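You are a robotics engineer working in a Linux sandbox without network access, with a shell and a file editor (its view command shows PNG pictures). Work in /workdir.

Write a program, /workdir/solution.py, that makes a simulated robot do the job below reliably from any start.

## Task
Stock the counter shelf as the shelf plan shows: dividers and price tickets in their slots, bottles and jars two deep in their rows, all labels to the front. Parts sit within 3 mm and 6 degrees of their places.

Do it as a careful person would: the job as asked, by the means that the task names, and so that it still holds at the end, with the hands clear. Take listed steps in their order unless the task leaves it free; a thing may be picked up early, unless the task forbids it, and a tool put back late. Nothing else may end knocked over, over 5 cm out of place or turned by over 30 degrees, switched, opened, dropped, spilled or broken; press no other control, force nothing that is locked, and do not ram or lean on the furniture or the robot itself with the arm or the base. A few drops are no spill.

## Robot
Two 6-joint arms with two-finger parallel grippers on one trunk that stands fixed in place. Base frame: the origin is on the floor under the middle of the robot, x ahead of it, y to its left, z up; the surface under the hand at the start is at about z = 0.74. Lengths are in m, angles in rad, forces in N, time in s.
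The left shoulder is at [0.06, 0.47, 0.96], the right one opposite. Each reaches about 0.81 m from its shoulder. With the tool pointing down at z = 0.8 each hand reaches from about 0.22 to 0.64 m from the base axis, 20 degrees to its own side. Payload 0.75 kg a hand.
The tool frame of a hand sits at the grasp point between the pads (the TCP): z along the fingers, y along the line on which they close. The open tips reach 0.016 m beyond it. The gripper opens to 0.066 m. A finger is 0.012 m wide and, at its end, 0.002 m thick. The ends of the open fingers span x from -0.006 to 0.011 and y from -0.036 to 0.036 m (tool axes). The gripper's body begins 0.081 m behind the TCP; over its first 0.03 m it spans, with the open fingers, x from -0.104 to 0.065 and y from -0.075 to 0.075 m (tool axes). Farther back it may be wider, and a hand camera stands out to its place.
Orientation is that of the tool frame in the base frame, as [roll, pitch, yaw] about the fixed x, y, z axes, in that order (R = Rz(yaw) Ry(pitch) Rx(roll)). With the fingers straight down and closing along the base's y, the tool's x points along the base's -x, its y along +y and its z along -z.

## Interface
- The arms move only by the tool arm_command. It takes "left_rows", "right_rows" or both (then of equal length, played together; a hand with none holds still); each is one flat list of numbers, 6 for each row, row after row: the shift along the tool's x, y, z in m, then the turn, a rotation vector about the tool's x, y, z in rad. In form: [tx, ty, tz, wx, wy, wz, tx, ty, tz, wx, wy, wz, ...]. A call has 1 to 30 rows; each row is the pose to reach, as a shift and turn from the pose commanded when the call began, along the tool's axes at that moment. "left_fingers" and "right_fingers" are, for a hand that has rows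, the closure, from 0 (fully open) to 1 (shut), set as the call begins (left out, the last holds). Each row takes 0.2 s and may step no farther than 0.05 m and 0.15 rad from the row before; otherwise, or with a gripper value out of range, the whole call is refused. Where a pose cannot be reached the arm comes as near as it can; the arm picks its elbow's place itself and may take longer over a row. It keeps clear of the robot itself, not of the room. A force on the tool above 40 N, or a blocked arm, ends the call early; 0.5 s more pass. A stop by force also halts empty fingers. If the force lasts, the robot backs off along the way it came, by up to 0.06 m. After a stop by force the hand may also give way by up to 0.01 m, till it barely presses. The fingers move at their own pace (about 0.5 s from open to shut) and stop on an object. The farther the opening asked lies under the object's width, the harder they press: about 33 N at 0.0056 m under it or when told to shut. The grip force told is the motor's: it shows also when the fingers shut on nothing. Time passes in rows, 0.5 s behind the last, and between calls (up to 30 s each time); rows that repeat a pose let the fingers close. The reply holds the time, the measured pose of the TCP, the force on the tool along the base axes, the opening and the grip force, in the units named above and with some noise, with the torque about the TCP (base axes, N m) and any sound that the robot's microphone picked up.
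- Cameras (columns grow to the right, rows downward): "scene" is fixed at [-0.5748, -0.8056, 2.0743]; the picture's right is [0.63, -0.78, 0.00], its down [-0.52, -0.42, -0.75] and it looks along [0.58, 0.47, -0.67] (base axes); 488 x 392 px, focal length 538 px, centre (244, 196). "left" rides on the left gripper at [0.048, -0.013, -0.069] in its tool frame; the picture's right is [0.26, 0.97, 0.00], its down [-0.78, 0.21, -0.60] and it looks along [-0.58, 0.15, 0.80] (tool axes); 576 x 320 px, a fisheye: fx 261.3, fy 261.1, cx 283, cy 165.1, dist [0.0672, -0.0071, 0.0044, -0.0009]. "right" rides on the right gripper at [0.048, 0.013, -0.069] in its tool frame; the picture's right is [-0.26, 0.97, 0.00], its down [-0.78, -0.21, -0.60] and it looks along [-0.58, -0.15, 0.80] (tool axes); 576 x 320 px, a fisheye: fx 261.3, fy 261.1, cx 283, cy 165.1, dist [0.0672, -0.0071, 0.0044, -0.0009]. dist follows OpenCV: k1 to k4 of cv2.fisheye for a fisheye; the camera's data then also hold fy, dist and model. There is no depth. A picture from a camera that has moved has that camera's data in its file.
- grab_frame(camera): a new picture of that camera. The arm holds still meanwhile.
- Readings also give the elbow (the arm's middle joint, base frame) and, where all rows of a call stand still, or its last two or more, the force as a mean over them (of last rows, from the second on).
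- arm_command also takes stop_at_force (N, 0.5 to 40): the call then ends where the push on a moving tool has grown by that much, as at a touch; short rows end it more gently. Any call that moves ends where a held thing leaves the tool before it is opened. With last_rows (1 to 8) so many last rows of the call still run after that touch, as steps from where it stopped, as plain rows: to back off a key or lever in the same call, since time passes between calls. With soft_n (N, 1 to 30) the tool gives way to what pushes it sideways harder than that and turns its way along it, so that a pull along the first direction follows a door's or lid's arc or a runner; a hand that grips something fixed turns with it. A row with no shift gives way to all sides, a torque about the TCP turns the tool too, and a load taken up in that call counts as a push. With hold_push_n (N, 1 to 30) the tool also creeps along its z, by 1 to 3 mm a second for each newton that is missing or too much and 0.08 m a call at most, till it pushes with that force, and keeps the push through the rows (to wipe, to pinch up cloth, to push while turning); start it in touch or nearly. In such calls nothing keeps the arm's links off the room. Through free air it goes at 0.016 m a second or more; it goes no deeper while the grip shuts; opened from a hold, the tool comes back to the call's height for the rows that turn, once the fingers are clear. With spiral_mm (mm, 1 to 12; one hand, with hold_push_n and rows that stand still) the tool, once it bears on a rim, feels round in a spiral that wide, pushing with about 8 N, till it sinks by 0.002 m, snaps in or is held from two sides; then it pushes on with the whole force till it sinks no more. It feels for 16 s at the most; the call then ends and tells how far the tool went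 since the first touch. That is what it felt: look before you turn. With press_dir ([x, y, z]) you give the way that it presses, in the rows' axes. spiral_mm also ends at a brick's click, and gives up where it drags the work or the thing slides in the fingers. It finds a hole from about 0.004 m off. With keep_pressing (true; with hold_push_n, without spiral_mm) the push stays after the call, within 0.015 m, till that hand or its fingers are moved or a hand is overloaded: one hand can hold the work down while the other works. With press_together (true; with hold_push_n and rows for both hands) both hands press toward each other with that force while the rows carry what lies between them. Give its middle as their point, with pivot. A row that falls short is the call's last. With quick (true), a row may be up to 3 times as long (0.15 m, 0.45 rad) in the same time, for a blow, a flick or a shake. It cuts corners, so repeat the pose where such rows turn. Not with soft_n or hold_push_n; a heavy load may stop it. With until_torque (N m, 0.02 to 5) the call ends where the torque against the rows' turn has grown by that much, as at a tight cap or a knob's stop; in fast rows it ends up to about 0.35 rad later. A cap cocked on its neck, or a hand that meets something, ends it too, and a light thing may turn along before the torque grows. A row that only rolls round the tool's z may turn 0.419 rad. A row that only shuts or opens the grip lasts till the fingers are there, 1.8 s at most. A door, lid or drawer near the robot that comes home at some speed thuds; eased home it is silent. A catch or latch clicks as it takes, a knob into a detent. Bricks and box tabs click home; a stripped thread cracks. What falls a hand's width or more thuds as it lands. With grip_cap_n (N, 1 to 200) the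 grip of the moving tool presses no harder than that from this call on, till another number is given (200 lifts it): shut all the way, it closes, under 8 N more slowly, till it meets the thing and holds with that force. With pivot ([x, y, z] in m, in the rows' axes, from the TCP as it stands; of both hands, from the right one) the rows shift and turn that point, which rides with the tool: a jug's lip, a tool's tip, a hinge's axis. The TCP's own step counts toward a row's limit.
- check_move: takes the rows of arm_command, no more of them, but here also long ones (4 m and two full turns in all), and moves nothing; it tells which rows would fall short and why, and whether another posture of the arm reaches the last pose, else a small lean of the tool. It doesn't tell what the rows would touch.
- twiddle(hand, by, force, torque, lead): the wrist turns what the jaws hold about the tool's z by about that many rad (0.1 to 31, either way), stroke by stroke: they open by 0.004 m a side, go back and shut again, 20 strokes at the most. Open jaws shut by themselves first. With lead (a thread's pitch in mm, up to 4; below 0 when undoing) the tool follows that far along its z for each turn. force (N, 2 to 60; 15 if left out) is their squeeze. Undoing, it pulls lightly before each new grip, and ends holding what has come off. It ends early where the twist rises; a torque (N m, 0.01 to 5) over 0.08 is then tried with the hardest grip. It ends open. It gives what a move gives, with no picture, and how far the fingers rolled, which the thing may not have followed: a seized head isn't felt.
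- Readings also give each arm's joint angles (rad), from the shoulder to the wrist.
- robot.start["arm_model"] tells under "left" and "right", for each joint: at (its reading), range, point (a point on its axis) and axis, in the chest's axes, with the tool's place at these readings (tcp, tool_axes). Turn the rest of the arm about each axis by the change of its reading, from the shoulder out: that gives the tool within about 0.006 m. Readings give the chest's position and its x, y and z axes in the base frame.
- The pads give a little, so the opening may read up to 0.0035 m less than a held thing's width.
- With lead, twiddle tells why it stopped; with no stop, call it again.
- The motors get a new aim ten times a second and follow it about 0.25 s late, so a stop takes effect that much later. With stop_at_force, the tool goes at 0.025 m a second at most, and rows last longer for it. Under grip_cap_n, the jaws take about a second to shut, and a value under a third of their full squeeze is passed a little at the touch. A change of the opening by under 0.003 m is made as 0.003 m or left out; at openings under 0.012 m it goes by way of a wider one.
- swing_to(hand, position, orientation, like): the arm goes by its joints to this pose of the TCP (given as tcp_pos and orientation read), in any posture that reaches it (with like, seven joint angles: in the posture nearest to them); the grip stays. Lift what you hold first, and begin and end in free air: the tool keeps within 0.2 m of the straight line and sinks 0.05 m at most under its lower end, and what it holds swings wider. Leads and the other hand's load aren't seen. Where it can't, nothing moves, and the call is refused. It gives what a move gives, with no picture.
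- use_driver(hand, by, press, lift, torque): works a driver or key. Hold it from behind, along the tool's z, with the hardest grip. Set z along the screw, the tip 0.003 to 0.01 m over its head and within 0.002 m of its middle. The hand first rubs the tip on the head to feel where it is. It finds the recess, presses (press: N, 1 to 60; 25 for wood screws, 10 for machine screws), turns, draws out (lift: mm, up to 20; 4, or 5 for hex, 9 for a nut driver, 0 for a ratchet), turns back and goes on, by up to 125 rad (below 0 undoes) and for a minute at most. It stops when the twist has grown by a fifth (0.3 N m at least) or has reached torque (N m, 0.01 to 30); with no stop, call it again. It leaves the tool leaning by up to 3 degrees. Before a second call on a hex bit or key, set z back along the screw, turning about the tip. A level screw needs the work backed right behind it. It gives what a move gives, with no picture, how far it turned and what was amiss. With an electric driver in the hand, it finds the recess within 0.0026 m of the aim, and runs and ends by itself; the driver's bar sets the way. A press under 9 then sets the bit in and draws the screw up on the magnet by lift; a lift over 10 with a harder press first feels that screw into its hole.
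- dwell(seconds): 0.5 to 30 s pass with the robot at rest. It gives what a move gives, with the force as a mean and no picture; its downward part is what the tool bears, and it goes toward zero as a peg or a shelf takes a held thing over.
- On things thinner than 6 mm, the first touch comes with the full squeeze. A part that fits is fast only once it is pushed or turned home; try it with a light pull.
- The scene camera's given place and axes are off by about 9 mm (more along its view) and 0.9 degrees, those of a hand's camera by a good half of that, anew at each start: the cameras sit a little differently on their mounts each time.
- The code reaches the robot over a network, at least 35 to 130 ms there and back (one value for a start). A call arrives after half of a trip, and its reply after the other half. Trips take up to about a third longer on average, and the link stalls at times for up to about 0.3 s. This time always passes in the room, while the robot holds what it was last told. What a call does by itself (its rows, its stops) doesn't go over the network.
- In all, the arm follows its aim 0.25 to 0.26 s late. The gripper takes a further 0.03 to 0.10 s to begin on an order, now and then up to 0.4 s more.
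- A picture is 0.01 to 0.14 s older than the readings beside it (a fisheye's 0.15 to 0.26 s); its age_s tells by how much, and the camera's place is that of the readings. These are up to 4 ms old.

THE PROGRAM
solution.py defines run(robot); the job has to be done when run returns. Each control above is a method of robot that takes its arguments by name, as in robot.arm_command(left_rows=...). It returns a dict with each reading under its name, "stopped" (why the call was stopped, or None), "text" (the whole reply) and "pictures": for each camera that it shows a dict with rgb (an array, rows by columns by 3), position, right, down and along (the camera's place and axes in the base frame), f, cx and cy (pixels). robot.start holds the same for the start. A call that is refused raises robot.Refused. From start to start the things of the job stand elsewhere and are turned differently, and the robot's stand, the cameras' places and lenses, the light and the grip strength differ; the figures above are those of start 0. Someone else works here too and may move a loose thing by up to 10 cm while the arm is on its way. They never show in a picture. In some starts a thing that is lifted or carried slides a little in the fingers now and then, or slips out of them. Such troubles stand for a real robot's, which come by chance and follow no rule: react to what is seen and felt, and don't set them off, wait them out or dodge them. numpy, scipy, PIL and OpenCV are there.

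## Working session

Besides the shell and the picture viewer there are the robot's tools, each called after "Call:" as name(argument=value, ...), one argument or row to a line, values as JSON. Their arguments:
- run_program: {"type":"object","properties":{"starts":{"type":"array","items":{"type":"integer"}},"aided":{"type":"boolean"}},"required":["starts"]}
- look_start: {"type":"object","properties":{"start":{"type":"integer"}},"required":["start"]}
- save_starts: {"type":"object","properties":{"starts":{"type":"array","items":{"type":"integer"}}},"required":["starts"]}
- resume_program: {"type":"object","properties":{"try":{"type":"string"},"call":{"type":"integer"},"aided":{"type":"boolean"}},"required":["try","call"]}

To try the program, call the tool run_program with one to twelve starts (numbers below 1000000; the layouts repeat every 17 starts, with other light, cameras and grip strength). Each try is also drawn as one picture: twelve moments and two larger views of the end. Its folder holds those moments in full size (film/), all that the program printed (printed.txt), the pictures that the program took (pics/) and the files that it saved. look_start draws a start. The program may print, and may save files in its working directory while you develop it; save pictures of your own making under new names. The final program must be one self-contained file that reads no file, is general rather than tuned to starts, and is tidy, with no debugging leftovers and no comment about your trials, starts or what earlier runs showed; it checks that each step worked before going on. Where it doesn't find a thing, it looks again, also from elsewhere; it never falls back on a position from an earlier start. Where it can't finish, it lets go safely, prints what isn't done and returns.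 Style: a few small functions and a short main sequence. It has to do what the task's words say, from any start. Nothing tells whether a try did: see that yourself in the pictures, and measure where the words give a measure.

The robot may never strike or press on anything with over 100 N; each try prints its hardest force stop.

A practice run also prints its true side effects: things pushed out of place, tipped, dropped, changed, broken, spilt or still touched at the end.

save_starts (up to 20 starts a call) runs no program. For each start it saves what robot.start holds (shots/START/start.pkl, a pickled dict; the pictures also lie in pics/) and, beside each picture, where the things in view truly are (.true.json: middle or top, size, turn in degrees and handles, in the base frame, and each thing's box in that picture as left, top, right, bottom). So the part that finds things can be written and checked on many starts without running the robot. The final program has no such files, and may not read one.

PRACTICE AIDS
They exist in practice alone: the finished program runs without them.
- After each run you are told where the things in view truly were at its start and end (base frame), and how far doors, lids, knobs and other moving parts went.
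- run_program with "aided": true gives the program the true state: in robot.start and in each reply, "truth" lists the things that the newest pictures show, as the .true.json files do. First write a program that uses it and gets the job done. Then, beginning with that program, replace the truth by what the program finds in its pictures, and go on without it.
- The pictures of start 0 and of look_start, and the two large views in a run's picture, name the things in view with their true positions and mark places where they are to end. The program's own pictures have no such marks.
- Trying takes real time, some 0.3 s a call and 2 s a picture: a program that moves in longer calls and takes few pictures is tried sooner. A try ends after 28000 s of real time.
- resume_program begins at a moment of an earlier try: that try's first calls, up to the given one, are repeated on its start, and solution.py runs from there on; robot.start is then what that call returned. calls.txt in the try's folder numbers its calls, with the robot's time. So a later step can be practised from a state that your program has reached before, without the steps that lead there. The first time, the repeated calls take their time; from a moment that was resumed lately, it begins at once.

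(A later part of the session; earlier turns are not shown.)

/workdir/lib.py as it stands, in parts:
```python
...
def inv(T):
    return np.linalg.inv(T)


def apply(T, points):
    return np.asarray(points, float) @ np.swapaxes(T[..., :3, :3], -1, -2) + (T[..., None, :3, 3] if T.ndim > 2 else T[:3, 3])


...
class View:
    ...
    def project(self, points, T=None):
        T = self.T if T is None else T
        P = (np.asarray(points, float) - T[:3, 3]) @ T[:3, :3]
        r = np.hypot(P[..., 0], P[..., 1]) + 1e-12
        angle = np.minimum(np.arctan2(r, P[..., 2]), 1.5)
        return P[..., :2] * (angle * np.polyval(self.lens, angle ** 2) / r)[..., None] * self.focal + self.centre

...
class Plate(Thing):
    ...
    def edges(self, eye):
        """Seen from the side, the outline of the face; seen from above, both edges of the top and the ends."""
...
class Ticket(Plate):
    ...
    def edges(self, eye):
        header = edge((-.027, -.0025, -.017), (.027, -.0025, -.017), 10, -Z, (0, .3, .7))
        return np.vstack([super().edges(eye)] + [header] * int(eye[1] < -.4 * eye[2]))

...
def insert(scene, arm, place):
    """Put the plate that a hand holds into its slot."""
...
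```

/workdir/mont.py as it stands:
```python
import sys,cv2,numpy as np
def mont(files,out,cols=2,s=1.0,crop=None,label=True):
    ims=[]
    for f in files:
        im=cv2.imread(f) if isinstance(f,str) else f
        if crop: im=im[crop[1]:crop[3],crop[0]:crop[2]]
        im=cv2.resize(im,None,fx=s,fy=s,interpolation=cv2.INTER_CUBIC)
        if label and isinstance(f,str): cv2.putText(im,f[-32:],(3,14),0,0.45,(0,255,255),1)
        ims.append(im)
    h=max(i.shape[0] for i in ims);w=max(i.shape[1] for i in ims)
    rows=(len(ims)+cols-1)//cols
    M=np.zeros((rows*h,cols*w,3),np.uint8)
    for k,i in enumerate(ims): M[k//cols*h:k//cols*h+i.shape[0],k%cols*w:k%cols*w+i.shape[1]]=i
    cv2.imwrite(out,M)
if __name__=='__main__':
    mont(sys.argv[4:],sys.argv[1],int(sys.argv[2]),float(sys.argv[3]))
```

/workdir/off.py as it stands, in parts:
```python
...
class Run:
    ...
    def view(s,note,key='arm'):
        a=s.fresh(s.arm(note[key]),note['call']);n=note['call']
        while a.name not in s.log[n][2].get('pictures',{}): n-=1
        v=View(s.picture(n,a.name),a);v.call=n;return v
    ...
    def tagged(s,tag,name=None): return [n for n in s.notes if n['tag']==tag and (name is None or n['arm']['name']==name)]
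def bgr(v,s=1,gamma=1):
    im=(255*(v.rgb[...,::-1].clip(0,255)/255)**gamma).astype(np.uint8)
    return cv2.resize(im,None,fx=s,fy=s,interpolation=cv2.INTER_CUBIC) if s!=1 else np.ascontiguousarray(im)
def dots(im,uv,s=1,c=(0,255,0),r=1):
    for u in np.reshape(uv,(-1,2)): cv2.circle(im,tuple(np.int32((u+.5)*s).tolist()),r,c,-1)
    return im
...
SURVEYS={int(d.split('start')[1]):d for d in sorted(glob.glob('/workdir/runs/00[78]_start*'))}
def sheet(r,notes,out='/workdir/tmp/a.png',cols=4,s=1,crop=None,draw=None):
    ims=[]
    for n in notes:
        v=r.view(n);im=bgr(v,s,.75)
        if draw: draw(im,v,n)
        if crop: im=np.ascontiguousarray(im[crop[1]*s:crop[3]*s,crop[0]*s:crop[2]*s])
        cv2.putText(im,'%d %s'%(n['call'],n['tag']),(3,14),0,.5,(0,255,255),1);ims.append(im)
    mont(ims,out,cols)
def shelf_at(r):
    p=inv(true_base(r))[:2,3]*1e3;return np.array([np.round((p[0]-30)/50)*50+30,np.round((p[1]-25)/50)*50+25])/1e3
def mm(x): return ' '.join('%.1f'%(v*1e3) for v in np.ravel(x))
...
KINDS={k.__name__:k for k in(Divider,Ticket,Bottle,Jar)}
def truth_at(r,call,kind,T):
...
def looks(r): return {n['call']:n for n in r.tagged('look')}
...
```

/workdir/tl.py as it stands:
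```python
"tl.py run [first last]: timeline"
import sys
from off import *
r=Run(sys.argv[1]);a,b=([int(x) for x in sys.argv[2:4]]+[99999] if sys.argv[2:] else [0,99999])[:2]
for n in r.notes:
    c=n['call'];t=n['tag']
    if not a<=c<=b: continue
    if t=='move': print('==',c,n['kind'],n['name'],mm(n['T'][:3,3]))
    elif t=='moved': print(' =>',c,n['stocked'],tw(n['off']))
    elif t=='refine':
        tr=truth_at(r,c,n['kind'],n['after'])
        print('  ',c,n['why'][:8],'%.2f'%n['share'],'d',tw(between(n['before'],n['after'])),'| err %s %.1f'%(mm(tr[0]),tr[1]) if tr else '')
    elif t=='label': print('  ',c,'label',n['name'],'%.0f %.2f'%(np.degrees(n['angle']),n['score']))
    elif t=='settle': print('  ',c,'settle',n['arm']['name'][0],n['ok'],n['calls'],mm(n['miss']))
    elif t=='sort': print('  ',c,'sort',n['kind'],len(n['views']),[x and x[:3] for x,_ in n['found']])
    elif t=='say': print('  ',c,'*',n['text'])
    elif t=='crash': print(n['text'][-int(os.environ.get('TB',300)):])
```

Call:
run_program(
  starts=[68,70,72,73,75,78,79,80,81,84],
  aided=true,
)

```text
start 68: the program ran to its end; ended at 1775 s after 788 calls; force stops 0; side effects: none; picture: runs/021_start68/film.png
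truly, at the start (base frame, m): shelf divider middle [0.411, 0.341, 0.778], turned 13.0 degrees; shelf divider middle [0.42, 0.304, 0.778], turned 13.0 degrees; shelf divider middle [0.429, 0.267, 0.778], turned 13.0 degrees; shelf divider middle [0.437, 0.23, 0.778], turned 13.0 degrees; herb price ticket middle [0.378, 0.078, 0.772], turned -98.0 degrees; cheese price ticket middle [0.366, -0.004, 0.772], turned -98.0 degrees; coriander price ticket middle [0.354, -0.086, 0.772], turned -98.0 degrees; tandoori price ticket middle [0.343, -0.169, 0.772], turned -98.0 degrees; coriander sauce bottle middle [0.618, 0.32, 0.842], turned -69.0 degrees; coriander sauce bottle middle [0.6, 0.247, 0.842], turned -114.0 degrees; coriander sauce bottle middle [0.692, 0.302, 0.842], turned -154.0 degrees; coriander sauce bottle middle [0.673, 0.228, 0.842], turned -84.0 degrees; herb dip jar middle [0.382, -0.296, 0.788], turned -136.0 degrees; tandoori dip jar middle [0.36, -0.377, 0.788], turned -91.0 degrees; cheese dip jar middle [0.464, -0.319, 0.788], turned -66.0 degrees; herb dip jar middle [0.441, -0.4, 0.788], turned -101.0 degrees
truly, at the end (base frame, m): shelf divider middle [0.519, 0.095, 0.788], turned 0.0 degrees; shelf divider middle [0.52, 0.015, 0.788], turned 0.0 degrees; shelf divider middle [0.52, -0.064, 0.788], turned -180.0 degrees; shelf divider middle [0.52, -0.145, 0.788], turned 180.0 degrees; herb price ticket middle [0.44, -0.104, 0.794], turned -90.0 degrees; cheese price ticket middle [0.44, -0.184, 0.794], turned -90.0 degrees; coriander price ticket middle [0.44, 0.095, 0.794], turned -90.0 degrees; tandoori price ticket middle [0.44, -0.025, 0.794], turned -90.0 degrees; coriander sauce bottle middle [0.554, 0.133, 0.868], turned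 -87.0 degrees; coriander sauce bottle middle [0.555, 0.057, 0.868], turned -88.0 degrees; coriander sauce bottle middle [0.482, 0.134, 0.868], turned -92.0 degrees; coriander sauce bottle middle [0.486, 0.055, 0.868], turned -90.0 degrees; herb dip jar middle [0.555, -0.106, 0.814], turned -89.0 degrees; tandoori dip jar middle [0.555, -0.024, 0.814], turned -90.0 degrees; cheese dip jar middle [0.556, -0.183, 0.814], turned -92.0 degrees; herb dip jar middle [0.484, -0.106, 0.814], turned -90.0 degrees
303 cheese ticket is not seen where it should be
311 and can bring the cheese ticket to its slot
318 and can bring the cheese ticket to its slot
D+ D+ D+ D+ T+ T+ T+ T- T- T- T+ B- B+ B+ B+ B- B+ J+ J- J- J+ J+ J+ J- J- J+ J+

start 70: the program ran to its end; ended at 2025 s after 892 calls; force stops 0; side effects: none; picture: runs/021_start70/film.png
truly, at the start (base frame, m): shelf divider middle [0.362, 0.271, 0.778], turned -6.0 degrees; shelf divider middle [0.358, 0.233, 0.778], turned -6.0 degrees; shelf divider middle [0.354, 0.195, 0.778], turned -6.0 degrees; shelf divider middle [0.35, 0.158, 0.778], turned -6.0 degrees; herb price ticket middle [0.359, -0.047, 0.772], turned -90.0 degrees; cheese price ticket middle [0.359, -0.13, 0.772], turned -90.0 degrees; coriander price ticket middle [0.358, -0.213, 0.772], turned -90.0 degrees; tandoori price ticket middle [0.358, -0.296, 0.772], turned -90.0 degrees; coriander sauce bottle middle [0.614, 0.132, 0.842], turned -22.0 degrees; coriander sauce bottle middle [0.656, 0.068, 0.842], turned -67.0 degrees; coriander sauce bottle middle [0.678, 0.173, 0.842], turned -107.0 degrees; coriander sauce bottle middle [0.72, 0.11, 0.842], turned -37.0 degrees; herb dip jar middle [0.405, -0.483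, 0.788], turned -104.0 degrees; tandoori dip jar middle [0.427, -0.563, 0.788], turned -59.0 degrees; cheese dip jar middle [0.487, -0.46, 0.788], turned -34.0 degrees; herb dip jar middle [0.509, -0.541, 0.788], turned -69.0 degrees
truly, at the end (base frame, m): shelf divider middle [0.52, -0.245, 0.788], turned 180.0 degrees; shelf divider middle [0.52, -0.165, 0.788], turned 180.0 degrees; shelf divider middle [0.52, -0.085, 0.788], turned 180.0 degrees; shelf divider middle [0.52, -0.005, 0.788], turned 0.0 degrees; herb price ticket middle [0.44, -0.205, 0.794], turned -90.0 degrees; cheese price ticket middle [0.44, -0.285, 0.794], turned -90.0 degrees; coriander price ticket middle [0.44, -0.005, 0.794], turned -90.0 degrees; tandoori price ticket middle [0.44, -0.125, 0.794], turned -90.0 degrees; coriander sauce bottle middle [0.555, -0.045, 0.868], turned -90.0 degrees; coriander sauce bottle middle [0.555, 0.034, 0.868], turned -93.0 degrees; coriander sauce bottle middle [0.486, -0.046, 0.868], turned -87.0 degrees; coriander sauce bottle middle [0.485, 0.035, 0.868], turned -89.0 degrees; herb dip jar middle [0.556, -0.206, 0.814], turned -89.0 degrees; tandoori dip jar middle [0.556, -0.124, 0.814], turned -94.0 degrees; cheese dip jar middle [0.556, -0.285, 0.814], turned -90.0 degrees; herb dip jar middle [0.486, -0.206, 0.814], turned -85.0 degrees
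535 left arm has stopped: stopped in row 7 (left hand): the 
632 right arm has stopped: stopped in row 4 (right hand): th
D+ D+ D+ D+ T+ T+ T+ T+ B+ B- B+ B+ B- B- B- B+ J- J+ J+ J+ J- J+ J- J+ J- J+

start 72: the program ran to its end; ended at 1685 s after 754 calls; force stops 0; side effects: none; picture: runs/021_start72/film.png
truly, at the start (base frame, m): shelf divider middle [0.391, 0.252, 0.778], turned 2.0 degrees; shelf divider middle [0.393, 0.214, 0.778], turned 2.0 degrees; shelf divider middle [0.394, 0.176, 0.778], turned 2.0 degrees; shelf divider middle [0.396, 0.138, 0.778], turned 2.0 degrees; herb price ticket middle [0.35, -0.027, 0.772], turned -89.0 degrees; cheese price ticket middle [0.351, -0.11, 0.772], turned -89.0 degrees; coriander price ticket middle [0.352, -0.193, 0.772], turned -89.0 degrees; tandoori price ticket middle [0.353, -0.276, 0.772], turned -89.0 degrees; coriander sauce bottle middle [0.565, 0.231, 0.842], turned -66.0 degrees; coriander sauce bottle middle [0.55, 0.156, 0.842], turned -111.0 degrees; coriander sauce bottle middle [0.639, 0.216, 0.842], turned -151.0 degrees; coriander sauce bottle middle [0.624, 0.142, 0.842], turned -81.0 degrees; herb dip jar middle [0.505, -0.405, 0.788], turned -143.0 degrees; tandoori dip jar middle [0.472, -0.482, 0.788], turned -98.0 degrees; cheese dip jar middle [0.583, -0.438, 0.788], turned -73.0 degrees; herb dip jar middle [0.55, -0.515, 0.788], turned -108.0 degrees
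truly, at the end (base frame, m): shelf divider middle [0.57, -0.005, 0.788], turned 0.0 degrees; shelf divider middle [0.57, -0.085, 0.788], turned 180.0 degrees; shelf divider middle [0.57, -0.165, 0.788], turned -180.0 degrees; shelf divider middle [0.57, -0.245, 0.788], turned -180.0 degrees; herb price ticket middle [0.49, -0.205, 0.794], turned -90.0 degrees; cheese price ticket middle [0.49, -0.285, 0.794], turned -90.0 degrees; coriander price ticket middle [0.49, -0.005, 0.794], turned -90.0 degrees; tandoori price ticket middle [0.49, -0.125, 0.794], turned -90.0 degrees; coriander sauce bottle middle [0.604, 0.036, 0.868], turned -90.0 degrees; coriander sauce bottle middle [0.604, -0.044, 0.868], turned -90.0 degrees; coriander sauce bottle middle [0.534, 0.035, 0.868], turned -88.0 degrees; coriander sauce bottle middle [0.535, -0.047, 0.868], turned -90.0 degrees; herb dip jar middle [0.604, -0.204, 0.814], turned -89.0 degrees; tandoori dip jar middle [0.605, -0.124, 0.814], turned -91.0 degrees; cheese dip jar middle [0.606, -0.285, 0.814], turned -90.0 degrees; herb dip jar middle [0.535, -0.205, 0.814], turned -90.0 degrees
D+ D+ D+ D+ T+ T+ T+ T+ B- B- B- B+ B+ B+ B- B+ J+ J+ J+ J+ J+ J+

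start 73: the program ran to its end; ended at 1460 s after 677 calls; force stops 0; side effects: none; picture: runs/021_start73/film.png
truly, at the start (base frame, m): shelf divider middle [0.359, 0.473, 0.778], turned 14.0 degrees; shelf divider middle [0.368, 0.436, 0.778], turned 14.0 degrees; shelf divider middle [0.377, 0.399, 0.778], turned 14.0 degrees; shelf divider middle [0.386, 0.362, 0.778], turned 14.0 degrees; herb price ticket middle [0.331, 0.188, 0.772], turned -96.0 degrees; cheese price ticket middle [0.323, 0.105, 0.772], turned -96.0 degrees; coriander price ticket middle [0.314, 0.023, 0.772], turned -96.0 degrees; tandoori price ticket middle [0.306, -0.06, 0.772], turned -96.0 degrees; coriander sauce bottle middle [0.576, 0.44, 0.842], turned -78.0 degrees; coriander sauce bottle middle [0.546, 0.37, 0.842], turned -123.0 degrees; coriander sauce bottle middle [0.646, 0.41, 0.842], turned -163.0 degrees; coriander sauce bottle middle [0.616, 0.34, 0.842], turned -93.0 degrees; herb dip jar middle [0.382, -0.301, 0.788], turned -99.0 degrees; tandoori dip jar middle [0.412, -0.379, 0.788], turned -54.0 degrees; cheese dip jar middle [0.462, -0.27, 0.788], turned -29.0 degrees; herb dip jar middle [0.492, -0.349, 0.788], turned -64.0 degrees
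truly, at the end (base frame, m): shelf divider middle [0.52, 0.195, 0.788], turned -180.0 degrees; shelf divider middle [0.52, 0.115, 0.788], turned -180.0 degrees; shelf divider middle [0.52, 0.035, 0.788], turned -180.0 degrees; shelf divider middle [0.52, -0.045, 0.788], turned 0.0 degrees; herb price ticket middle [0.44, -0.005, 0.794], turned -90.0 degrees; cheese price ticket middle [0.44, -0.085, 0.794], turned -90.0 degrees; coriander price ticket middle [0.44, 0.195, 0.794], turned -90.0 degrees; tandoori price ticket middle [0.44, 0.075, 0.794], turned -90.0 degrees; coriander sauce bottle middle [0.554, 0.235, 0.868], turned -89.0 degrees; coriander sauce bottle middle [0.556, 0.155, 0.868], turned -87.0 degrees; coriander sauce bottle middle [0.485, 0.235, 0.868], turned -88.0 degrees; coriander sauce bottle middle [0.484, 0.155, 0.868], turned -90.0 degrees; herb dip jar middle [0.553, -0.008, 0.814], turned -90.0 degrees; tandoori dip jar middle [0.555, 0.073, 0.814], turned -92.0 degrees; cheese dip jar middle [0.555, -0.085, 0.814], turned -90.0 degrees; herb dip jar middle [0.486, -0.004, 0.814], turned -90.0 degrees
D+ D+ D+ D+ T+ T+ T+ T+ B+ B- B+ B+ B+ J+ J+ J+ J+ J+ J+

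start 75: the program ran to its end; ended at 1812 s after 819 calls; force stops 0; side effects: none; picture: runs/021_start75/film.png
truly, at the start (base frame, m): shelf divider middle [0.401, 0.286, 0.778], turned 15.0 degrees; shelf divider middle [0.411, 0.249, 0.778], turned 15.0 degrees; shelf divider middle [0.421, 0.212, 0.778], turned 15.0 degrees; shelf divider middle [0.431, 0.176, 0.778], turned 15.0 degrees; herb price ticket middle [0.408, 0.058, 0.772], turned -84.0 degrees; cheese price ticket middle [0.416, -0.024, 0.772], turned -84.0 degrees; coriander price ticket middle [0.425, -0.107, 0.772], turned -84.0 degrees; tandoori price ticket middle [0.434, -0.19, 0.772], turned -84.0 degrees; coriander sauce bottle middle [0.664, 0.286, 0.842], turned -41.0 degrees; coriander sauce bottle middle [0.683, 0.213, 0.842], turned -86.0 degrees; coriander sauce bottle middle [0.738, 0.305, 0.842], turned -126.0 degrees; coriander sauce bottle middle [0.757, 0.232, 0.842], turned -56.0 degrees; herb dip jar middle [0.47, -0.337, 0.788], turned -154.0 degrees; tandoori dip jar middle [0.423, -0.406, 0.788], turned -109.0 degrees; cheese dip jar middle [0.541, -0.384, 0.788], turned -84.0 degrees; herb dip jar middle [0.494, -0.454, 0.788], turned -119.0 degrees
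truly, at the end (base frame, m): shelf divider middle [0.57, 0.045, 0.788], turned 0.0 degrees; shelf divider middle [0.57, -0.035, 0.788], turned -180.0 degrees; shelf divider middle [0.57, -0.114, 0.788], turned -180.0 degrees; shelf divider middle [0.57, -0.195, 0.788], turned -180.0 degrees; herb price ticket middle [0.49, -0.154, 0.794], turned -90.0 degrees; cheese price ticket middle [0.49, -0.235, 0.794], turned -90.0 degrees; coriander price ticket middle [0.49, 0.045, 0.794], turned -90.0 degrees; tandoori price ticket middle [0.49, -0.075, 0.794], turned -90.0 degrees; coriander sauce bottle middle [0.606, 0.005, 0.868], turned -89.0 degrees; coriander sauce bottle middle [0.607, 0.085, 0.868], turned -91.0 degrees; coriander sauce bottle middle [0.535, 0.004, 0.868], turned -87.0 degrees; coriander sauce bottle middle [0.533, 0.086, 0.868], turned -90.0 degrees; herb dip jar middle [0.605, -0.155, 0.814], turned -89.0 degrees; tandoori dip jar middle [0.606, -0.074, 0.814], turned -91.0 degrees; cheese dip jar middle [0.605, -0.234, 0.814], turned -90.0 degrees; herb dip jar middle [0.534, -0.155, 0.814], turned -90.0 degrees
D+ D+ D+ D+ T+ T+ T+ T+ B- B- B+ B+ B- B+ B- B- B+ J+ J+ J+ J+ J+ J+

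start 78: the program ran to its end; ended at 1995 s after 872 calls; force stops 0; side effects: none; picture: runs/021_start78/film.png
truly, at the start (base frame, m): shelf divider middle [0.477, 0.423, 0.778], turned -16.0 degrees; shelf divider middle [0.466, 0.387, 0.778], turned -16.0 degrees; shelf divider middle [0.455, 0.35, 0.778], turned -16.0 degrees; shelf divider middle [0.445, 0.314, 0.778], turned -16.0 degrees; herb price ticket middle [0.444, 0.184, 0.772], turned -87.0 degrees; cheese price ticket middle [0.449, 0.102, 0.772], turned -87.0 degrees; coriander price ticket middle [0.454, 0.019, 0.772], turned -87.0 degrees; tandoori price ticket middle [0.459, -0.064, 0.772], turned -87.0 degrees; coriander sauce bottle middle [0.748, 0.378, 0.842], turned -58.0 degrees; coriander sauce bottle middle [0.744, 0.302, 0.842], turned -103.0 degrees; coriander sauce bottle middle [0.824, 0.374, 0.842], turned -143.0 degrees; coriander sauce bottle middle [0.82, 0.298, 0.842], turned -73.0 degrees; herb dip jar middle [0.486, -0.253, 0.788], turned -127.0 degrees; tandoori dip jar middle [0.476, -0.337, 0.788], turned -82.0 degrees; cheese dip jar middle [0.57, -0.264, 0.788], turned -57.0 degrees; herb dip jar middle [0.56, -0.347, 0.788], turned -92.0 degrees
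truly, at the end (base frame, m): shelf divider middle [0.62, -0.095, 0.788], turned 180.0 degrees; shelf divider middle [0.62, -0.015, 0.788], turned 180.0 degrees; shelf divider middle [0.62, 0.065, 0.788], turned 0.0 degrees; shelf divider middle [0.62, 0.145, 0.788], turned 0.0 degrees; herb price ticket middle [0.54, -0.055, 0.794], turned -90.0 degrees; cheese price ticket middle [0.54, -0.135, 0.794], turned -90.0 degrees; coriander price ticket middle [0.54, 0.145, 0.794], turned -90.0 degrees; tandoori price ticket middle [0.54, 0.025, 0.794], turned -90.0 degrees; coriander sauce bottle middle [0.656, 0.183, 0.868], turned -89.0 degrees; coriander sauce bottle middle [0.656, 0.105, 0.868], turned -88.0 degrees; coriander sauce bottle middle [0.586, 0.186, 0.868], turned -88.0 degrees; coriander sauce bottle middle [0.585, 0.105, 0.868], turned -90.0 degrees; herb dip jar middle [0.656, -0.056, 0.814], turned -91.0 degrees; tandoori dip jar middle [0.655, 0.024, 0.814], turned -86.0 degrees; cheese dip jar middle [0.655, -0.136, 0.814], turned -91.0 degrees; herb dip jar middle [0.586, -0.055, 0.814], turned -91.0 degrees
543 left arm does not reach that far
545 left arm finds no clear way
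546 left arm finds no clear way
D+ D+ D+ D+ T+ T+ T+ T+ B+ B- B+ B- B+ B- B- B- B- B- B- B- B+ J+ J+ J+ J+ J+ J+

start 79: the program ran to its end; ended at 2618 s after 1040 calls; force stops 0; side effects: none; picture: runs/021_start79/film.png
truly, at the start (base frame, m): shelf divider middle [0.54, 0.442, 0.778], turned -1.0 degrees; shelf divider middle [0.54, 0.404, 0.778], turned -1.0 degrees; shelf divider middle [0.539, 0.366, 0.778], turned -1.0 degrees; shelf divider middle [0.539, 0.328, 0.778], turned -1.0 degrees; herb price ticket middle [0.466, 0.182, 0.772], turned -92.0 degrees; cheese price ticket middle [0.463, 0.099, 0.772], turned -92.0 degrees; coriander price ticket middle [0.459, 0.016, 0.772], turned -92.0 degrees; tandoori price ticket middle [0.456, -0.066, 0.772], turned -92.0 degrees; coriander sauce bottle middle [0.711, 0.402, 0.842], turned -76.0 degrees; coriander sauce bottle middle [0.684, 0.331, 0.842], turned -121.0 degrees; coriander sauce bottle middle [0.782, 0.375, 0.842], turned -161.0 degrees; coriander sauce bottle middle [0.755, 0.304, 0.842], turned -91.0 degrees; herb dip jar middle [0.497, -0.272, 0.788], turned -136.0 degrees; tandoori dip jar middle [0.474, -0.353, 0.788], turned -91.0 degrees; cheese dip jar middle [0.578, -0.296, 0.788], turned -66.0 degrees; herb dip jar middle [0.555, -0.377, 0.788], turned -101.0 degrees
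truly, at the end (base frame, m): shelf divider middle [0.62, -0.094, 0.788], turned -180.0 degrees; shelf divider middle [0.62, -0.015, 0.788], turned -180.0 degrees; shelf divider middle [0.619, 0.065, 0.788], turned 0.0 degrees; shelf divider middle [0.62, 0.145, 0.788], turned 0.0 degrees; herb price ticket middle [0.54, -0.055, 0.794], turned -90.0 degrees; cheese price ticket middle [0.54, -0.135, 0.794], turned -90.0 degrees; coriander price ticket middle [0.54, 0.145, 0.794], turned -90.0 degrees; tandoori price ticket middle [0.54, 0.025, 0.794], turned -90.0 degrees; coriander sauce bottle middle [0.656, 0.184, 0.868], turned -90.0 degrees; coriander sauce bottle middle [0.657, 0.105, 0.868], turned -89.0 degrees; coriander sauce bottle middle [0.584, 0.186, 0.868], turned -89.0 degrees; coriander sauce bottle middle [0.586, 0.104, 0.868], turned -90.0 degrees; herb dip jar middle [0.655, -0.054, 0.814], turned -90.0 degrees; tandoori dip jar middle [0.657, 0.026, 0.814], turned -94.0 degrees; cheese dip jar middle [0.655, -0.134, 0.814], turned -90.0 degrees; herb dip jar middle [0.585, -0.054, 0.814], turned -91.0 degrees
614 and can bring the tandoori jar to its place
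627 and can bring the tandoori jar to its place
673 and can bring the tandoori jar to its place
Not done: 1 of the 6 jars.
D+ D+ D+ D+ T+ T+ T+ T+ B+ B+ B- B+ B- B- B+ J- J- J- J+ J- J- J+ J- J- J+ J- J- J+ J- J- J+ J- J- J- J- J- J- J- J- J- J- J- J- J- J-

start 80: the program ran to its end; ended at 1589 s after 682 calls; force stops 0; side effects: none; picture: runs/021_start80/film.png
truly, at the start (base frame, m): shelf divider middle [0.457, 0.368, 0.778], turned -6.0 degrees; shelf divider middle [0.454, 0.33, 0.778], turned -6.0 degrees; shelf divider middle [0.45, 0.293, 0.778], turned -6.0 degrees; shelf divider middle [0.446, 0.255, 0.778], turned -6.0 degrees; herb price ticket middle [0.385, 0.125, 0.772], turned -97.0 degrees; cheese price ticket middle [0.375, 0.043, 0.772], turned -97.0 degrees; coriander price ticket middle [0.365, -0.039, 0.772], turned -97.0 degrees; tandoori price ticket middle [0.355, -0.122, 0.772], turned -97.0 degrees; coriander sauce bottle middle [0.638, 0.324, 0.842], turned -71.0 degrees; coriander sauce bottle middle [0.617, 0.251, 0.842], turned -116.0 degrees; coriander sauce bottle middle [0.711, 0.303, 0.842], turned -156.0 degrees; coriander sauce bottle middle [0.69, 0.23, 0.842], turned -86.0 degrees; herb dip jar middle [0.421, -0.321, 0.788], turned -142.0 degrees; tandoori dip jar middle [0.389, -0.399, 0.788], turned -97.0 degrees; cheese dip jar middle [0.5, -0.354, 0.788], turned -72.0 degrees; herb dip jar middle [0.468, -0.432, 0.788], turned -107.0 degrees
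truly, at the end (base frame, m): shelf divider middle [0.57, -0.145, 0.788], turned 180.0 degrees; shelf divider middle [0.57, -0.065, 0.788], turned -180.0 degrees; shelf divider middle [0.57, 0.015, 0.788], turned 0.0 degrees; shelf divider middle [0.57, 0.095, 0.788], turned 0.0 degrees; herb price ticket middle [0.49, -0.105, 0.794], turned -90.0 degrees; cheese price ticket middle [0.49, -0.185, 0.794], turned -90.0 degrees; coriander price ticket middle [0.49, 0.095, 0.794], turned -90.0 degrees; tandoori price ticket middle [0.49, -0.025, 0.794], turned -90.0 degrees; coriander sauce bottle middle [0.605, 0.134, 0.868], turned -90.0 degrees; coriander sauce bottle middle [0.606, 0.053, 0.868], turned -91.0 degrees; coriander sauce bottle middle [0.536, 0.134, 0.868], turned -89.0 degrees; coriander sauce bottle middle [0.536, 0.056, 0.868], turned -88.0 degrees; herb dip jar middle [0.604, -0.106, 0.814], turned -90.0 degrees; tandoori dip jar middle [0.606, -0.024, 0.814], turned -90.0 degrees; cheese dip jar middle [0.605, -0.186, 0.814], turned -91.0 degrees; herb dip jar middle [0.535, -0.104, 0.814], turned -90.0 degrees
D+ D+ D+ D+ T+ T+ T+ T+ B+ B+ B- B+ B- B+ J+ J+ J+ J+ J+ J+

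start 81: the program ran to its end; ended at 1553 s after 706 calls; force stops 0; side effects: none; picture: runs/021_start81/film.png
truly, at the start (base frame, m): shelf divider middle [0.366, 0.269, 0.778], turned 9.0 degrees; shelf divider middle [0.372, 0.231, 0.778], turned 9.0 degrees; shelf divider middle [0.378, 0.194, 0.778], turned 9.0 degrees; shelf divider middle [0.384, 0.156, 0.778], turned 9.0 degrees; herb price ticket middle [0.309, 0.054, 0.772], turned -92.0 degrees; cheese price ticket middle [0.307, -0.028, 0.772], turned -92.0 degrees; coriander price ticket middle [0.305, -0.111, 0.772], turned -92.0 degrees; tandoori price ticket middle [0.302, -0.194, 0.772], turned -92.0 degrees; coriander sauce bottle middle [0.611, 0.286, 0.842], turned -71.0 degrees; coriander sauce bottle middle [0.59, 0.213, 0.842], turned -116.0 degrees; coriander sauce bottle middle [0.684, 0.264, 0.842], turned -156.0 degrees; coriander sauce bottle middle [0.662, 0.191, 0.842], turned -86.0 degrees; herb dip jar middle [0.467, -0.373, 0.788], turned -141.0 degrees; tandoori dip jar middle [0.437, -0.451, 0.788], turned -96.0 degrees; cheese dip jar middle [0.546, -0.403, 0.788], turned -71.0 degrees; herb dip jar middle [0.516, -0.481, 0.788], turned -106.0 degrees
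truly, at the end (base frame, m): shelf divider middle [0.52, 0.045, 0.788], turned 0.0 degrees; shelf divider middle [0.52, -0.035, 0.788], turned 0.0 degrees; shelf divider middle [0.521, -0.115, 0.788], turned -180.0 degrees; shelf divider middle [0.52, -0.195, 0.788], turned -180.0 degrees; herb price ticket middle [0.44, -0.154, 0.794], turned -90.0 degrees; cheese price ticket middle [0.44, -0.234, 0.794], turned -90.0 degrees; coriander price ticket middle [0.44, 0.045, 0.794], turned -90.0 degrees; tandoori price ticket middle [0.44, -0.074, 0.794], turned -90.0 degrees; coriander sauce bottle middle [0.557, 0.085, 0.868], turned -90.0 degrees; coriander sauce bottle middle [0.555, 0.007, 0.868], turned -88.0 degrees; coriander sauce bottle middle [0.485, 0.085, 0.868], turned -88.0 degrees; coriander sauce bottle middle [0.486, 0.004, 0.868], turned -91.0 degrees; herb dip jar middle [0.555, -0.154, 0.814], turned -90.0 degrees; tandoori dip jar middle [0.554, -0.074, 0.814], turned -91.0 degrees; cheese dip jar middle [0.556, -0.235, 0.814], turned -90.0 degrees; herb dip jar middle [0.485, -0.153, 0.814], turned -91.0 degrees
D+ D+ D+ D+ T+ T+ T+ T+ B- B+ B- B+ B+ B- B+ J+ J+ J+ J+ J+ J+

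start 84: the program ran to its end; ended at 1417 s after 631 calls; force stops 0; side effects: none; picture: runs/021_start84/film.png
truly, at the start (base frame, m): shelf divider middle [0.346, 0.283, 0.778], turned -3.0 degrees; shelf divider middle [0.344, 0.245, 0.778], turned -3.0 degrees; shelf divider middle [0.343, 0.207, 0.778], turned -3.0 degrees; shelf divider middle [0.341, 0.169, 0.778], turned -3.0 degrees; herb price ticket middle [0.327, 0.082, 0.772], turned -87.0 degrees; cheese price ticket middle [0.332, -0.001, 0.772], turned -87.0 degrees; coriander price ticket middle [0.337, -0.084, 0.772], turned -87.0 degrees; tandoori price ticket middle [0.342, -0.167, 0.772], turned -87.0 degrees; coriander sauce bottle middle [0.5, 0.302, 0.842], turned -50.0 degrees; coriander sauce bottle middle [0.507, 0.227, 0.842], turned -95.0 degrees; coriander sauce bottle middle [0.576, 0.309, 0.842], turned -135.0 degrees; coriander sauce bottle middle [0.582, 0.233, 0.842], turned -65.0 degrees; herb dip jar middle [0.325, -0.418, 0.788], turned -105.0 degrees; tandoori dip jar middle [0.346, -0.499, 0.788], turned -60.0 degrees; cheese dip jar middle [0.407, -0.396, 0.788], turned -35.0 degrees; herb dip jar middle [0.428, -0.477, 0.788], turned -70.0 degrees
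truly, at the end (base frame, m): shelf divider middle [0.521, -0.195, 0.788], turned -180.0 degrees; shelf divider middle [0.521, -0.115, 0.788], turned -180.0 degrees; shelf divider middle [0.52, -0.035, 0.788], turned 0.0 degrees; shelf divider middle [0.52, 0.045, 0.788], turned 0.0 degrees; herb price ticket middle [0.44, -0.154, 0.794], turned -90.0 degrees; cheese price ticket middle [0.44, -0.235, 0.794], turned -90.0 degrees; coriander price ticket middle [0.44, 0.045, 0.794], turned -90.0 degrees; tandoori price ticket middle [0.44, -0.074, 0.794], turned -90.0 degrees; coriander sauce bottle middle [0.557, 0.006, 0.868], turned -91.0 degrees; coriander sauce bottle middle [0.556, 0.084, 0.868], turned -88.0 degrees; coriander sauce bottle middle [0.484, 0.004, 0.868], turned -89.0 degrees; coriander sauce bottle middle [0.485, 0.085, 0.868], turned -90.0 degrees; herb dip jar middle [0.554, -0.156, 0.814], turned -89.0 degrees; tandoori dip jar middle [0.556, -0.074, 0.814], turned -92.0 degrees; cheese dip jar middle [0.556, -0.234, 0.814], turned -90.0 degrees; herb dip jar middle [0.485, -0.155, 0.814], turned -90.0 degrees
D+ D+ D+ D+ T+ T+ T+ T+ B+ B+ B+ B+ J+ J- J+ J+ J+ J+ J- J+
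```

```bash
cd /workdir && export OMP_NUM_THREADS=1 OPENBLAS_NUM_THREADS=1; cat > tmp/a1.py <<'EOF'
"final container errors: truth, estimate at the last set-down, estimate in the review"
import sys;sys.path.insert(0,'/workdir')
from off import *
R=[]
for d in sorted(glob.glob('/workdir/runs/'+sys.argv[1])):
    r=Run(d);last={};rev={}
    for n in r.notes:
        if n['tag']=='refine' and n['kind'] in('Jar','Bottle'):
            key=tuple(np.round((n['after'][:2,3]-(.055,0))/(.07,.08)).astype(int))
            if n['why']=='set_down': last[key]=n
            if n['why']=='review': rev[key]=n
    line=[]
    for key,n in sorted(last.items()):
        P=np.array(key)*(.07,.08)+(.055,0)
        if key[0] not in(0,1) or abs(key[1])>2: continue
        tr=truth_at(r,n['call'],n['kind'],n['after']);end=truth_at(r,len(r.log)-1,n['kind'],n['after'])
        if not tr or np.linalg.norm(tr[0])>.01: continue
        est=n['after'][:2,3]-P;true=est-tr[0][:2];dead=n['before'][:2,3]-P;fin=est-end[0][:2] if np.linalg.norm(end[0])<.01 else true
        rv=rev[key]['after'][:2,3]-P-fin if key in rev else np.full(2,np.nan)
        R.append((n['kind']=='Jar',*true,*(est-true),*(dead-true),*rv,*(fin-true)))
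        if np.linalg.norm(fin)>.0021: line.append('%s%s@%d true %s est %s dead %s rev %s'%(n['kind'][0],key,n['call'],mm(fin),mm(est),mm(dead),mm(rv+fin)))
    print(d[-7:],*line,sep='\n    ')
R=np.array(R);R[:,1:]*=1e3
for k in 0,1:
    x=R[R[:,0]==k,1:];print('BJ'[k],len(x),'true, est err, dead err, review err, later shift\n mean',np.nanmean(x,0).round(2),'\n sd  ',np.nanstd(x,0).round(2))
EOF
python3 tmp/a1.py '021*' | sed 's/np.int64//g'
```

```text
start68
    B((0), (2))@534 true -3.0 -1.0 est -1.3 -1.2 dead -0.8 -1.7 rev -2.9 -1.1
    J((1), (-2))@681 true 1.0 2.0 est 0.7 0.4 dead -0.7 0.1 rev 1.7 0.6
    B((1), (2))@441 true -0.9 -2.0 est -1.1 -1.2 dead -1.0 -1.0 rev -0.6 -1.9
start70
start72
start73
    J((1), (-1))@516 true -2.0 -3.0 est 0.9 -0.7 dead 0.2 0.1 rev -1.3 -3.6
start75
    B((0), (2))@629 true -2.0 1.0 est -1.8 1.6 dead 0.2 0.1 rev -2.3 2.1
start78
    B((1), (2))@473 true 1.0 -2.0 est 0.1 -1.3 dead 0.3 0.7 rev -0.6 -3.5
start79
    J((1), (0))@614 true 2.0 1.0 est 1.6 0.8 dead 0.2 -0.1 rev nan nan
start80
    B((1), (1))@361 true 1.0 -2.0 est 0.8 -1.1 dead 0.7 0.5 rev 2.2 -2.4
start81
start84
    B((1), (1))@345 true 2.0 1.1 est 1.5 0.4 dead 0.7 -0.4 rev nan nan
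B 40 true, est err, dead err, review err, later shift
 mean [ 0.26 -0.19 -0.14  0.26 -0.05  0.32  0.08 -0.18 -0.03  0.  ] 
 sd   [1.11 1.01 0.56 0.53 0.96 1.   1.02 0.73 0.16 0.  ]
J 41 true, est err, dead err, review err, later shift
 mean [ 0.28  0.23 -0.1  -0.28 -0.18 -0.29 -0.16 -0.24 -0.07 -0.07] 
 sd   [0.73 0.95 0.43 0.56 0.66 0.71 0.71 0.59 0.46 0.46]
```

```bash
cd /workdir && export OMP_NUM_THREADS=1 OPENBLAS_NUM_THREADS=1; python3 tl.py 021_start73 500 600 | grep -v label; python3 tl.py 021_start68 470 535; python3 tl.py 021_start68 285 325
```

```text
   506 inspect 0.80 d 0.0 0.0 0.0/-0.0 -0.0 0.0 | err -0.7 -0.3 0.3 0.1
   511 settle r True 3 0.5 0.0 1.3
   516 set_down 0.80 d 0.8 0.7 0.4/-0.0 -0.0 0.0 | err -0.1 -0.7 0.4 0.3
 => 516 True 0.7 0.9 0.4/-0.0 -0.0 0.3
== 516 Jar tandoori -18.9 -454.3 831.7
   520 look_clo 0.96 d 0.1 0.6 0.4/0.0 0.0 -0.0 | err -0.8 0.3 0.1 54.0
   520 * pick r tilt 50 heading 96 cam under
   524 take 0.87 d -0.1 -0.6 -0.7/-0.0 -0.0 -0.0 | err -1.3 0.0 -0.6 -0.0
   526 settle r True 1 0.6 -1.1 0.8
   533 inspect 0.79 d 0.1 -0.1 -6.5/-0.4 -0.7 -0.0 | err 0.2 -0.5 0.6 3.3
   537 settle r True 2 -0.0 0.3 0.7
   544 settle r True 5 0.4 0.0 1.1
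   554 settle r False 6 1.2 -0.4 0.7
   561 set_down 0.76 d 1.1 -0.7 0.5/-0.0 -0.0 -0.0 | err -0.5 0.1 0.5 3.0
 => 561 True 1.9 -0.5 0.5/-0.0 -0.0 -2.0
== 561 Jar cheese 30.4 -345.6 831.8
   564 look_clo 0.84 d 0.2 0.3 0.4/-0.0 0.0 -0.0 | err -1.5 -0.4 0.3 29.0
   564 * pick r tilt 40 heading 96 cam under
   567 take 0.91 d -0.1 0.1 -0.8/-0.0 -0.0 -0.0 | err -1.6 -0.2 -0.6 -0.0
   569 settle r True 1 0.2 0.2 1.3
   576 inspect 0.59 d 0.0 0.0 0.0/0.0 -0.0 0.0 | err -0.4 -1.0 -0.2 0.1
   580 settle r True 2 -0.2 -0.4 0.4
   585 set_down 0.73 d -0.2 0.2 0.7/-0.0 -0.0 -0.0 | err -0.4 -0.7 0.7 0.0
 => 585 True 0.7 -0.3 0.7/-0.0 -0.0 0.0
== 585 Jar herb 60.6 -424.0 831.5
   588 look_clo 0.88 d 0.2 0.2 0.2/-0.0 0.0 -0.0 | err -1.2 0.1 -0.3 64.0
   588 * pick r tilt 40 heading 86 cam over
   591 take 0.86 d 0.2 -0.7 0.2/0.0 0.0 0.0 | err -1.8 -0.3 -0.1 -0.0
   593 settle r True 1 -0.2 -1.0 0.5
   599 inspect 0.57 d -0.0 -0.0 0.0/0.0 0.0 0.0 | err 0.1 -1.2 0.3 0.2
   473 look_clo 0.91 d -0.6 -0.1 -0.2/0.0 -0.0 -0.0 | err -0.9 -0.4 -0.2 154.0
   473 label coriander -156 0.93
   473 * pick l tilt 80 heading -6 cam over
   476 take 0.91 d -0.5 -0.1 -0.4/-0.0 -0.0 -0.0 | err -0.4 0.0 -0.7 -2.0
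   480 settle l True 3 0.6 -0.1 -1.0
   486 inspect 0.72 d 0.8 -0.5 -5.0/0.8 1.4 -0.0 | err 1.2 0.3 1.2 1.1
   486 label coriander -8 0.66
   490 settle l True 2 -0.6 0.6 1.5
   495 settle l True 3 0.5 0.2 0.4
   499 settle l True 2 -0.0 -0.4 0.4
   504 set_down 0.84 d 4.1 -1.3 0.9/0.0 0.0 -0.0 | err 0.3 -0.7 0.9 1.0
   504 label coriander -3 0.69
 => 504 False 0.7 -4.7 0.9/0.0 -0.0 -65.0
== 504 Bottle coriander 50.3 159.3 966.9
   504 * pick l tilt 40 heading -105 cam under
   509 take 0.97 d -1.0 -0.8 0.2/0.0 -0.0 0.0 | err 0.8 0.5 1.2 1.0
   512 settle l True 2 -0.5 -0.1 -0.5
   518 inspect 0.78 d 1.4 1.7 -0.2/0.2 -0.2 0.0 | err 1.9 -0.5 1.0 1.1
   518 label coriander -4 0.91
   522 settle l True 2 0.0 -0.6 0.9
   525 settle l True 1 0.1 0.6 2.5
   529 settle l True 2 -0.1 0.8 0.3
   534 set_down 0.69 d -0.4 -0.5 1.1/0.0 -0.0 -0.0 | err 1.7 -0.3 1.1 2.0
   534 label coriander -4 0.55
 => 534 True 1.2 -1.3 1.1/0.0 -0.0 0.0
== 534 Jar tandoori -72.2 -352.8 831.6
   285 inspect 0.93 d -0.0 0.0 1.7/0.0 0.0 -0.0 | err -0.6 -0.2 0.4 0.1
   287 settle r True 1 -0.3 0.1 -0.1
   295 * slide r True 10
   296 insert 0.92 d 0.4 -0.0 -0.4/-0.0 0.0 -0.0 | err -1.0 -0.9 -0.0 0.2
   299 insert 0.87 d 1.3 0.5 -0.4/0.1 0.5 0.0 | err 0.6 -2.0 -0.4 0.2
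 => 299 True 1.1 0.8 -0.4/0.0 0.3 0.2
== 299 Ticket cheese 117.8 -249.6 795.9
   299 * pick r tilt 0 heading -118 cam over
   303 take 0.27 d 0.0 0.0 0.0/-0.0 0.0 0.0 | err 107.8 -170.6 -22.1 -13.1
 => 303 False 89.6 108.0 -22.1/-0.0 -0.0 -13.1
   303 * TROUBLE the cheese ticket is not seen where it should be @move_plate>pick>take>refine
   307 sort Ticket 1 ['che']
   309 sort Ticket 2 []
   311 sort Ticket 3 ['che']
== 311 Ticket cheese 178.1 -238.6 796.3
 => 311 False 78.6 168.3 -21.7/-0.0 0.0 -8.2
   311 * TROUBLE no hand can bring the cheese ticket to its slot @move_plate>plan_plate
   314 sort Ticket 1 ['che']
   316 sort Ticket 2 []
   318 sort Ticket 3 ['che']
== 318 Ticket cheese 178.1 -238.6 796.1
 => 318 False 78.6 168.3 -21.9/-0.0 -0.0 -7.8
   318 * TROUBLE no hand can bring the cheese ticket to its slot @move_plate>plan_plate
   321 sort Ticket 1 ['che']
   323 sort Ticket 2 ['che']
   325 sort Ticket 3 ['che']
== 325 Ticket cheese -64.3 21.3 796.9
   325 * pick r tilt 5 heading 81 cam under
```

```bash
cd /workdir && export OMP_NUM_THREADS=1 OPENBLAS_NUM_THREADS=1; python3 tl.py 021_start78 505 600 | grep -v label;  python3 tl.py 021_start79 585 630 | grep -v label
```

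```text
   505 take 0.87 d -0.2 -0.4 0.2/-0.0 0.0 0.0 | err -0.1 -0.1 2.1 -0.7
   507 settle l True 1 -0.3 0.5 -1.0
   514 inspect 0.81 d 0.0 -0.0 -0.0/0.0 0.0 0.0 | err -1.5 -0.3 0.4 -1.0
   521 settle l True 5 0.6 -0.4 -0.2
   526 set_down 0.80 d 1.2 -0.5 0.2/0.0 0.0 -0.0 | err -0.2 -1.1 0.2 -0.3
 => 526 True 1.2 -0.2 0.2/0.0 0.0 -0.3
== 526 Bottle coriander 294.8 348.4 941.0
   530 look_clo 0.86 d -0.6 0.5 1.1/-0.0 -0.0 0.0 | err 0.2 -0.2 2.1 143.0
   530 * pick l tilt 80 heading 6 cam under
   533 take 0.93 d 0.9 -0.8 -0.4/0.0 -0.0 0.0 | err -1.1 -0.0 1.7 -1.0
   536 settle l True 2 0.3 -0.1 -1.7
   543 inspect 0.74 d 1.8 -1.1 -0.9/1.9 3.3 -0.0 | err 3.8 1.0 1.1 -1.0
 => 543 False -191.4 91.5 41.9/2.7 3.1 -15.1
   543 * TROUBLE the left arm does not reach that far @move_container>set_down>lower>line>trace
== 545 Bottle coriander 216.2 351.0 1020.1
 => 545 False -191.0 91.2 54.1/1.8 3.7 -15.0
   545 * TROUBLE the left arm finds no clear way @move_container>set_down>carry>go
== 546 Bottle coriander 215.1 351.5 1020.9
 => 546 False -191.5 90.1 54.9/1.0 3.9 -14.8
   546 * TROUBLE the left arm finds no clear way @move_container>set_down>carry>go
== 547 Bottle coriander 213.1 352.7 1021.8
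 => 547 False -192.7 88.1 55.8/-0.0 4.0 -14.4
   547 * TROUBLE the left arm finds no clear way @move_container>set_down>carry>go
   561 sort Bottle 1 ['cor']
   563 sort Bottle 2 ['cor']
   566 sort Bottle 3 ['cor']
== 566 Bottle coriander 210.1 359.2 941.2
   569 look_clo 0.87 d -0.3 0.4 0.6/0.0 -0.0 0.0 | err -0.2 -0.4 1.8 103.0
   569 * pick l tilt 90 heading -24 cam under
   573 take 0.82 d -1.4 -0.9 -0.0/0.0 0.0 0.0 | err -0.6 1.2 1.8 -1.0
   576 settle l True 2 -0.5 0.4 0.1
   583 inspect 0.74 d 0.0 0.2 -4.1/0.8 -0.1 0.0 | err -0.2 -0.1 0.3 -0.3
   588 settle l True 3 0.7 -0.6 0.7
   596 settle l True 6 0.6 0.2 0.6
   587 look_clo 0.77 d 0.6 -1.1 -0.4/-0.0 0.0 -0.0 | err 0.5 -1.4 0.8 91.0
   587 * pick r tilt 70 heading 49 cam under
   590 take 0.66 d -3.0 2.4 0.5/-0.0 0.0 -0.0 | err 2.9 1.5 1.3 -0.0
   592 settle r True 1 0.9 0.6 1.6
   601 inspect 0.75 d 1.9 -1.6 -0.0/-1.1 -1.3 0.0 | err -0.6 0.4 0.8 1.0
   606 settle r True 3 0.1 0.6 0.6
   609 settle r True 1 0.1 0.2 0.2
   614 set_down 0.84 d -0.9 1.3 1.4/-0.0 -0.0 -0.0 | err -0.5 -0.2 1.4 1.1
 => 614 False -0.8 1.6 1.4/-0.0 -0.0 -2.9
== 614 Jar tandoori 126.6 0.8 859.4
 => 614 False -0.8 1.6 1.4/-0.0 -0.0 -2.9
   614 * TROUBLE no hand can bring the tandoori jar to its place @move_container>plan_container
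   619 sort Jar 1 ['tan']
   622 sort Jar 2 ['tan']
   625 sort Jar 3 ['tan']
== 625 Jar tandoori 126.6 2.0 859.4
   627 look_clo 0.90 d 0.9 -1.2 -1.0/-0.0 0.0 -0.0 | err 0.5 -0.2 0.4 94.0
 => 627 False -0.8 2.5 0.4/0.0 -0.0 -4.0
   627 * TROUBLE no hand can bring the tandoori jar to its place @move_container>plan_container
   630 sort Jar 1 ['tan']
```

```bash
cd /workdir && export OMP_NUM_THREADS=1 OPENBLAS_NUM_THREADS=1; cat > tmp/t1.py <<'EOF'
"things on the shelf that shift by >1.5 mm or 2 deg while another is being handled"
import sys;sys.path.insert(0,'/workdir')
from off import *
for d in sorted(glob.glob('/workdir/runs/'+sys.argv[1])):
    r=Run(d);sh=shelf_at(r);seen={};moves=r.tagged('move');L=looks(r)
    for i,l in enumerate(r.log):
        if l[0]!='grab_frame': continue
        for t in l[2].get('truth') or []:
            c=np.array(t['centre'])-(*sh,0)
            if 'divider' in t['name'] or t.get('tilt',0)>3: continue
            k=[k for k in seen if k[0]==t['name'] and np.linalg.norm(np.array(k[1])-c)<.015]
            if k:
                j,p,yaw=seen[k[0]];cur=[m for m in moves if m['call']<=i and (m['call']>=j or m is [x for x in moves if x['call']<=j][-1:] and 0)]+[m for m in moves if m['call']<=j][-1:]
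                own=any(np.linalg.norm(m['T'][:2,3]-c[:2])<.02 for m in cur)
                if (np.linalg.norm(p-c)>.0016 or abs(yaw-t['yaw'])>2) and not own and abs(p[2]-c[2])<.0015: print(d[-7:],j,i,t['name'][:14],mm(p),'by',mm(c-p),t['yaw']-yaw,L[i]['why'] if i in L else '')
                seen[k[0]]=i,c,t['yaw']
            else: seen[(t['name'],tuple(c))]=i,c,t['yaw']
EOF
python3 tmp/t1.py '021*'; python3 tmp/t1.py '019_start5[269]'; python3 tmp/t1.py '019_start65'
```

```text
start68 243 246 tandoori price 11.0 1.0 795.0 by -1.0 -1.0 -1.0 0.0 insert
start70 276 286 cheese price t -71.0 -5.0 772.0 by 2.0 0.0 0.0 0.0 inspect
start73 533 560 herb dip jar 126.0 -80.0 814.0 by -3.0 -3.0 0.0 0.0 set_down
start79 293 301 herb price tic -64.0 156.0 772.0 by 2.0 0.0 0.0 0.0 inspect
start59 248 266 coriander pric 7.0 120.0 834.0 by 3.0 -1.0 1.0 0.0 inspect
```

```bash
cd /workdir && export OMP_NUM_THREADS=1 OPENBLAS_NUM_THREADS=1; python3 tl.py 021_start68 0 110 | grep sort; cat > tmp/v1.py <<'EOF'
"views of a sort note with found things and candidates drawn"
import sys;sys.path.insert(0,'/workdir')
from off import *
r=Run(sys.argv[1]);n=[n for n in r.tagged('sort') if n['call']==int(sys.argv[2])][0];L=looks(r);k=KINDS[n['kind']];ims=[]
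for c in n['views']:
    v=r.view(L[c]);im=bgr(v,1,.75)
    for name,T in n['found']:
        e=k(T).edges(apply(inv(T),v.T[:3,3]));dots(im,v.project(apply(T,e[:,:3])))
    ims.append(im)
mont(ims,'/workdir/tmp/a.png',2)
EOF
python3 tmp/v1.py 021_start68 311
```

```text
   48 sort Divider 1 [None, None, None]
   50 sort Divider 2 [None, None, None, None]
   52 sort Divider 3 [None, None, None, None]
   55 sort Ticket 1 ['che', 'cor', 'tan']
   57 sort Ticket 2 ['cor', 'tan']
   59 sort Ticket 3 ['cor', 'her', 'tan', 'che']
   62 sort Bottle 1 ['cor', 'cor', 'cor', 'cor']
   64 sort Bottle 2 ['cor', 'cor', 'cor', 'cor']
   67 sort Bottle 3 ['cor', 'cor', 'cor', 'cor']
   71 sort Jar 1 ['che', 'her', 'tan', 'che', 'che', 'tan']
   73 sort Jar 2 ['her', 'che', 'tan', 'che', 'tan', 'her']
   75 sort Jar 3 ['che', 'her', 'her', 'tan', 'che', 'tan']
```

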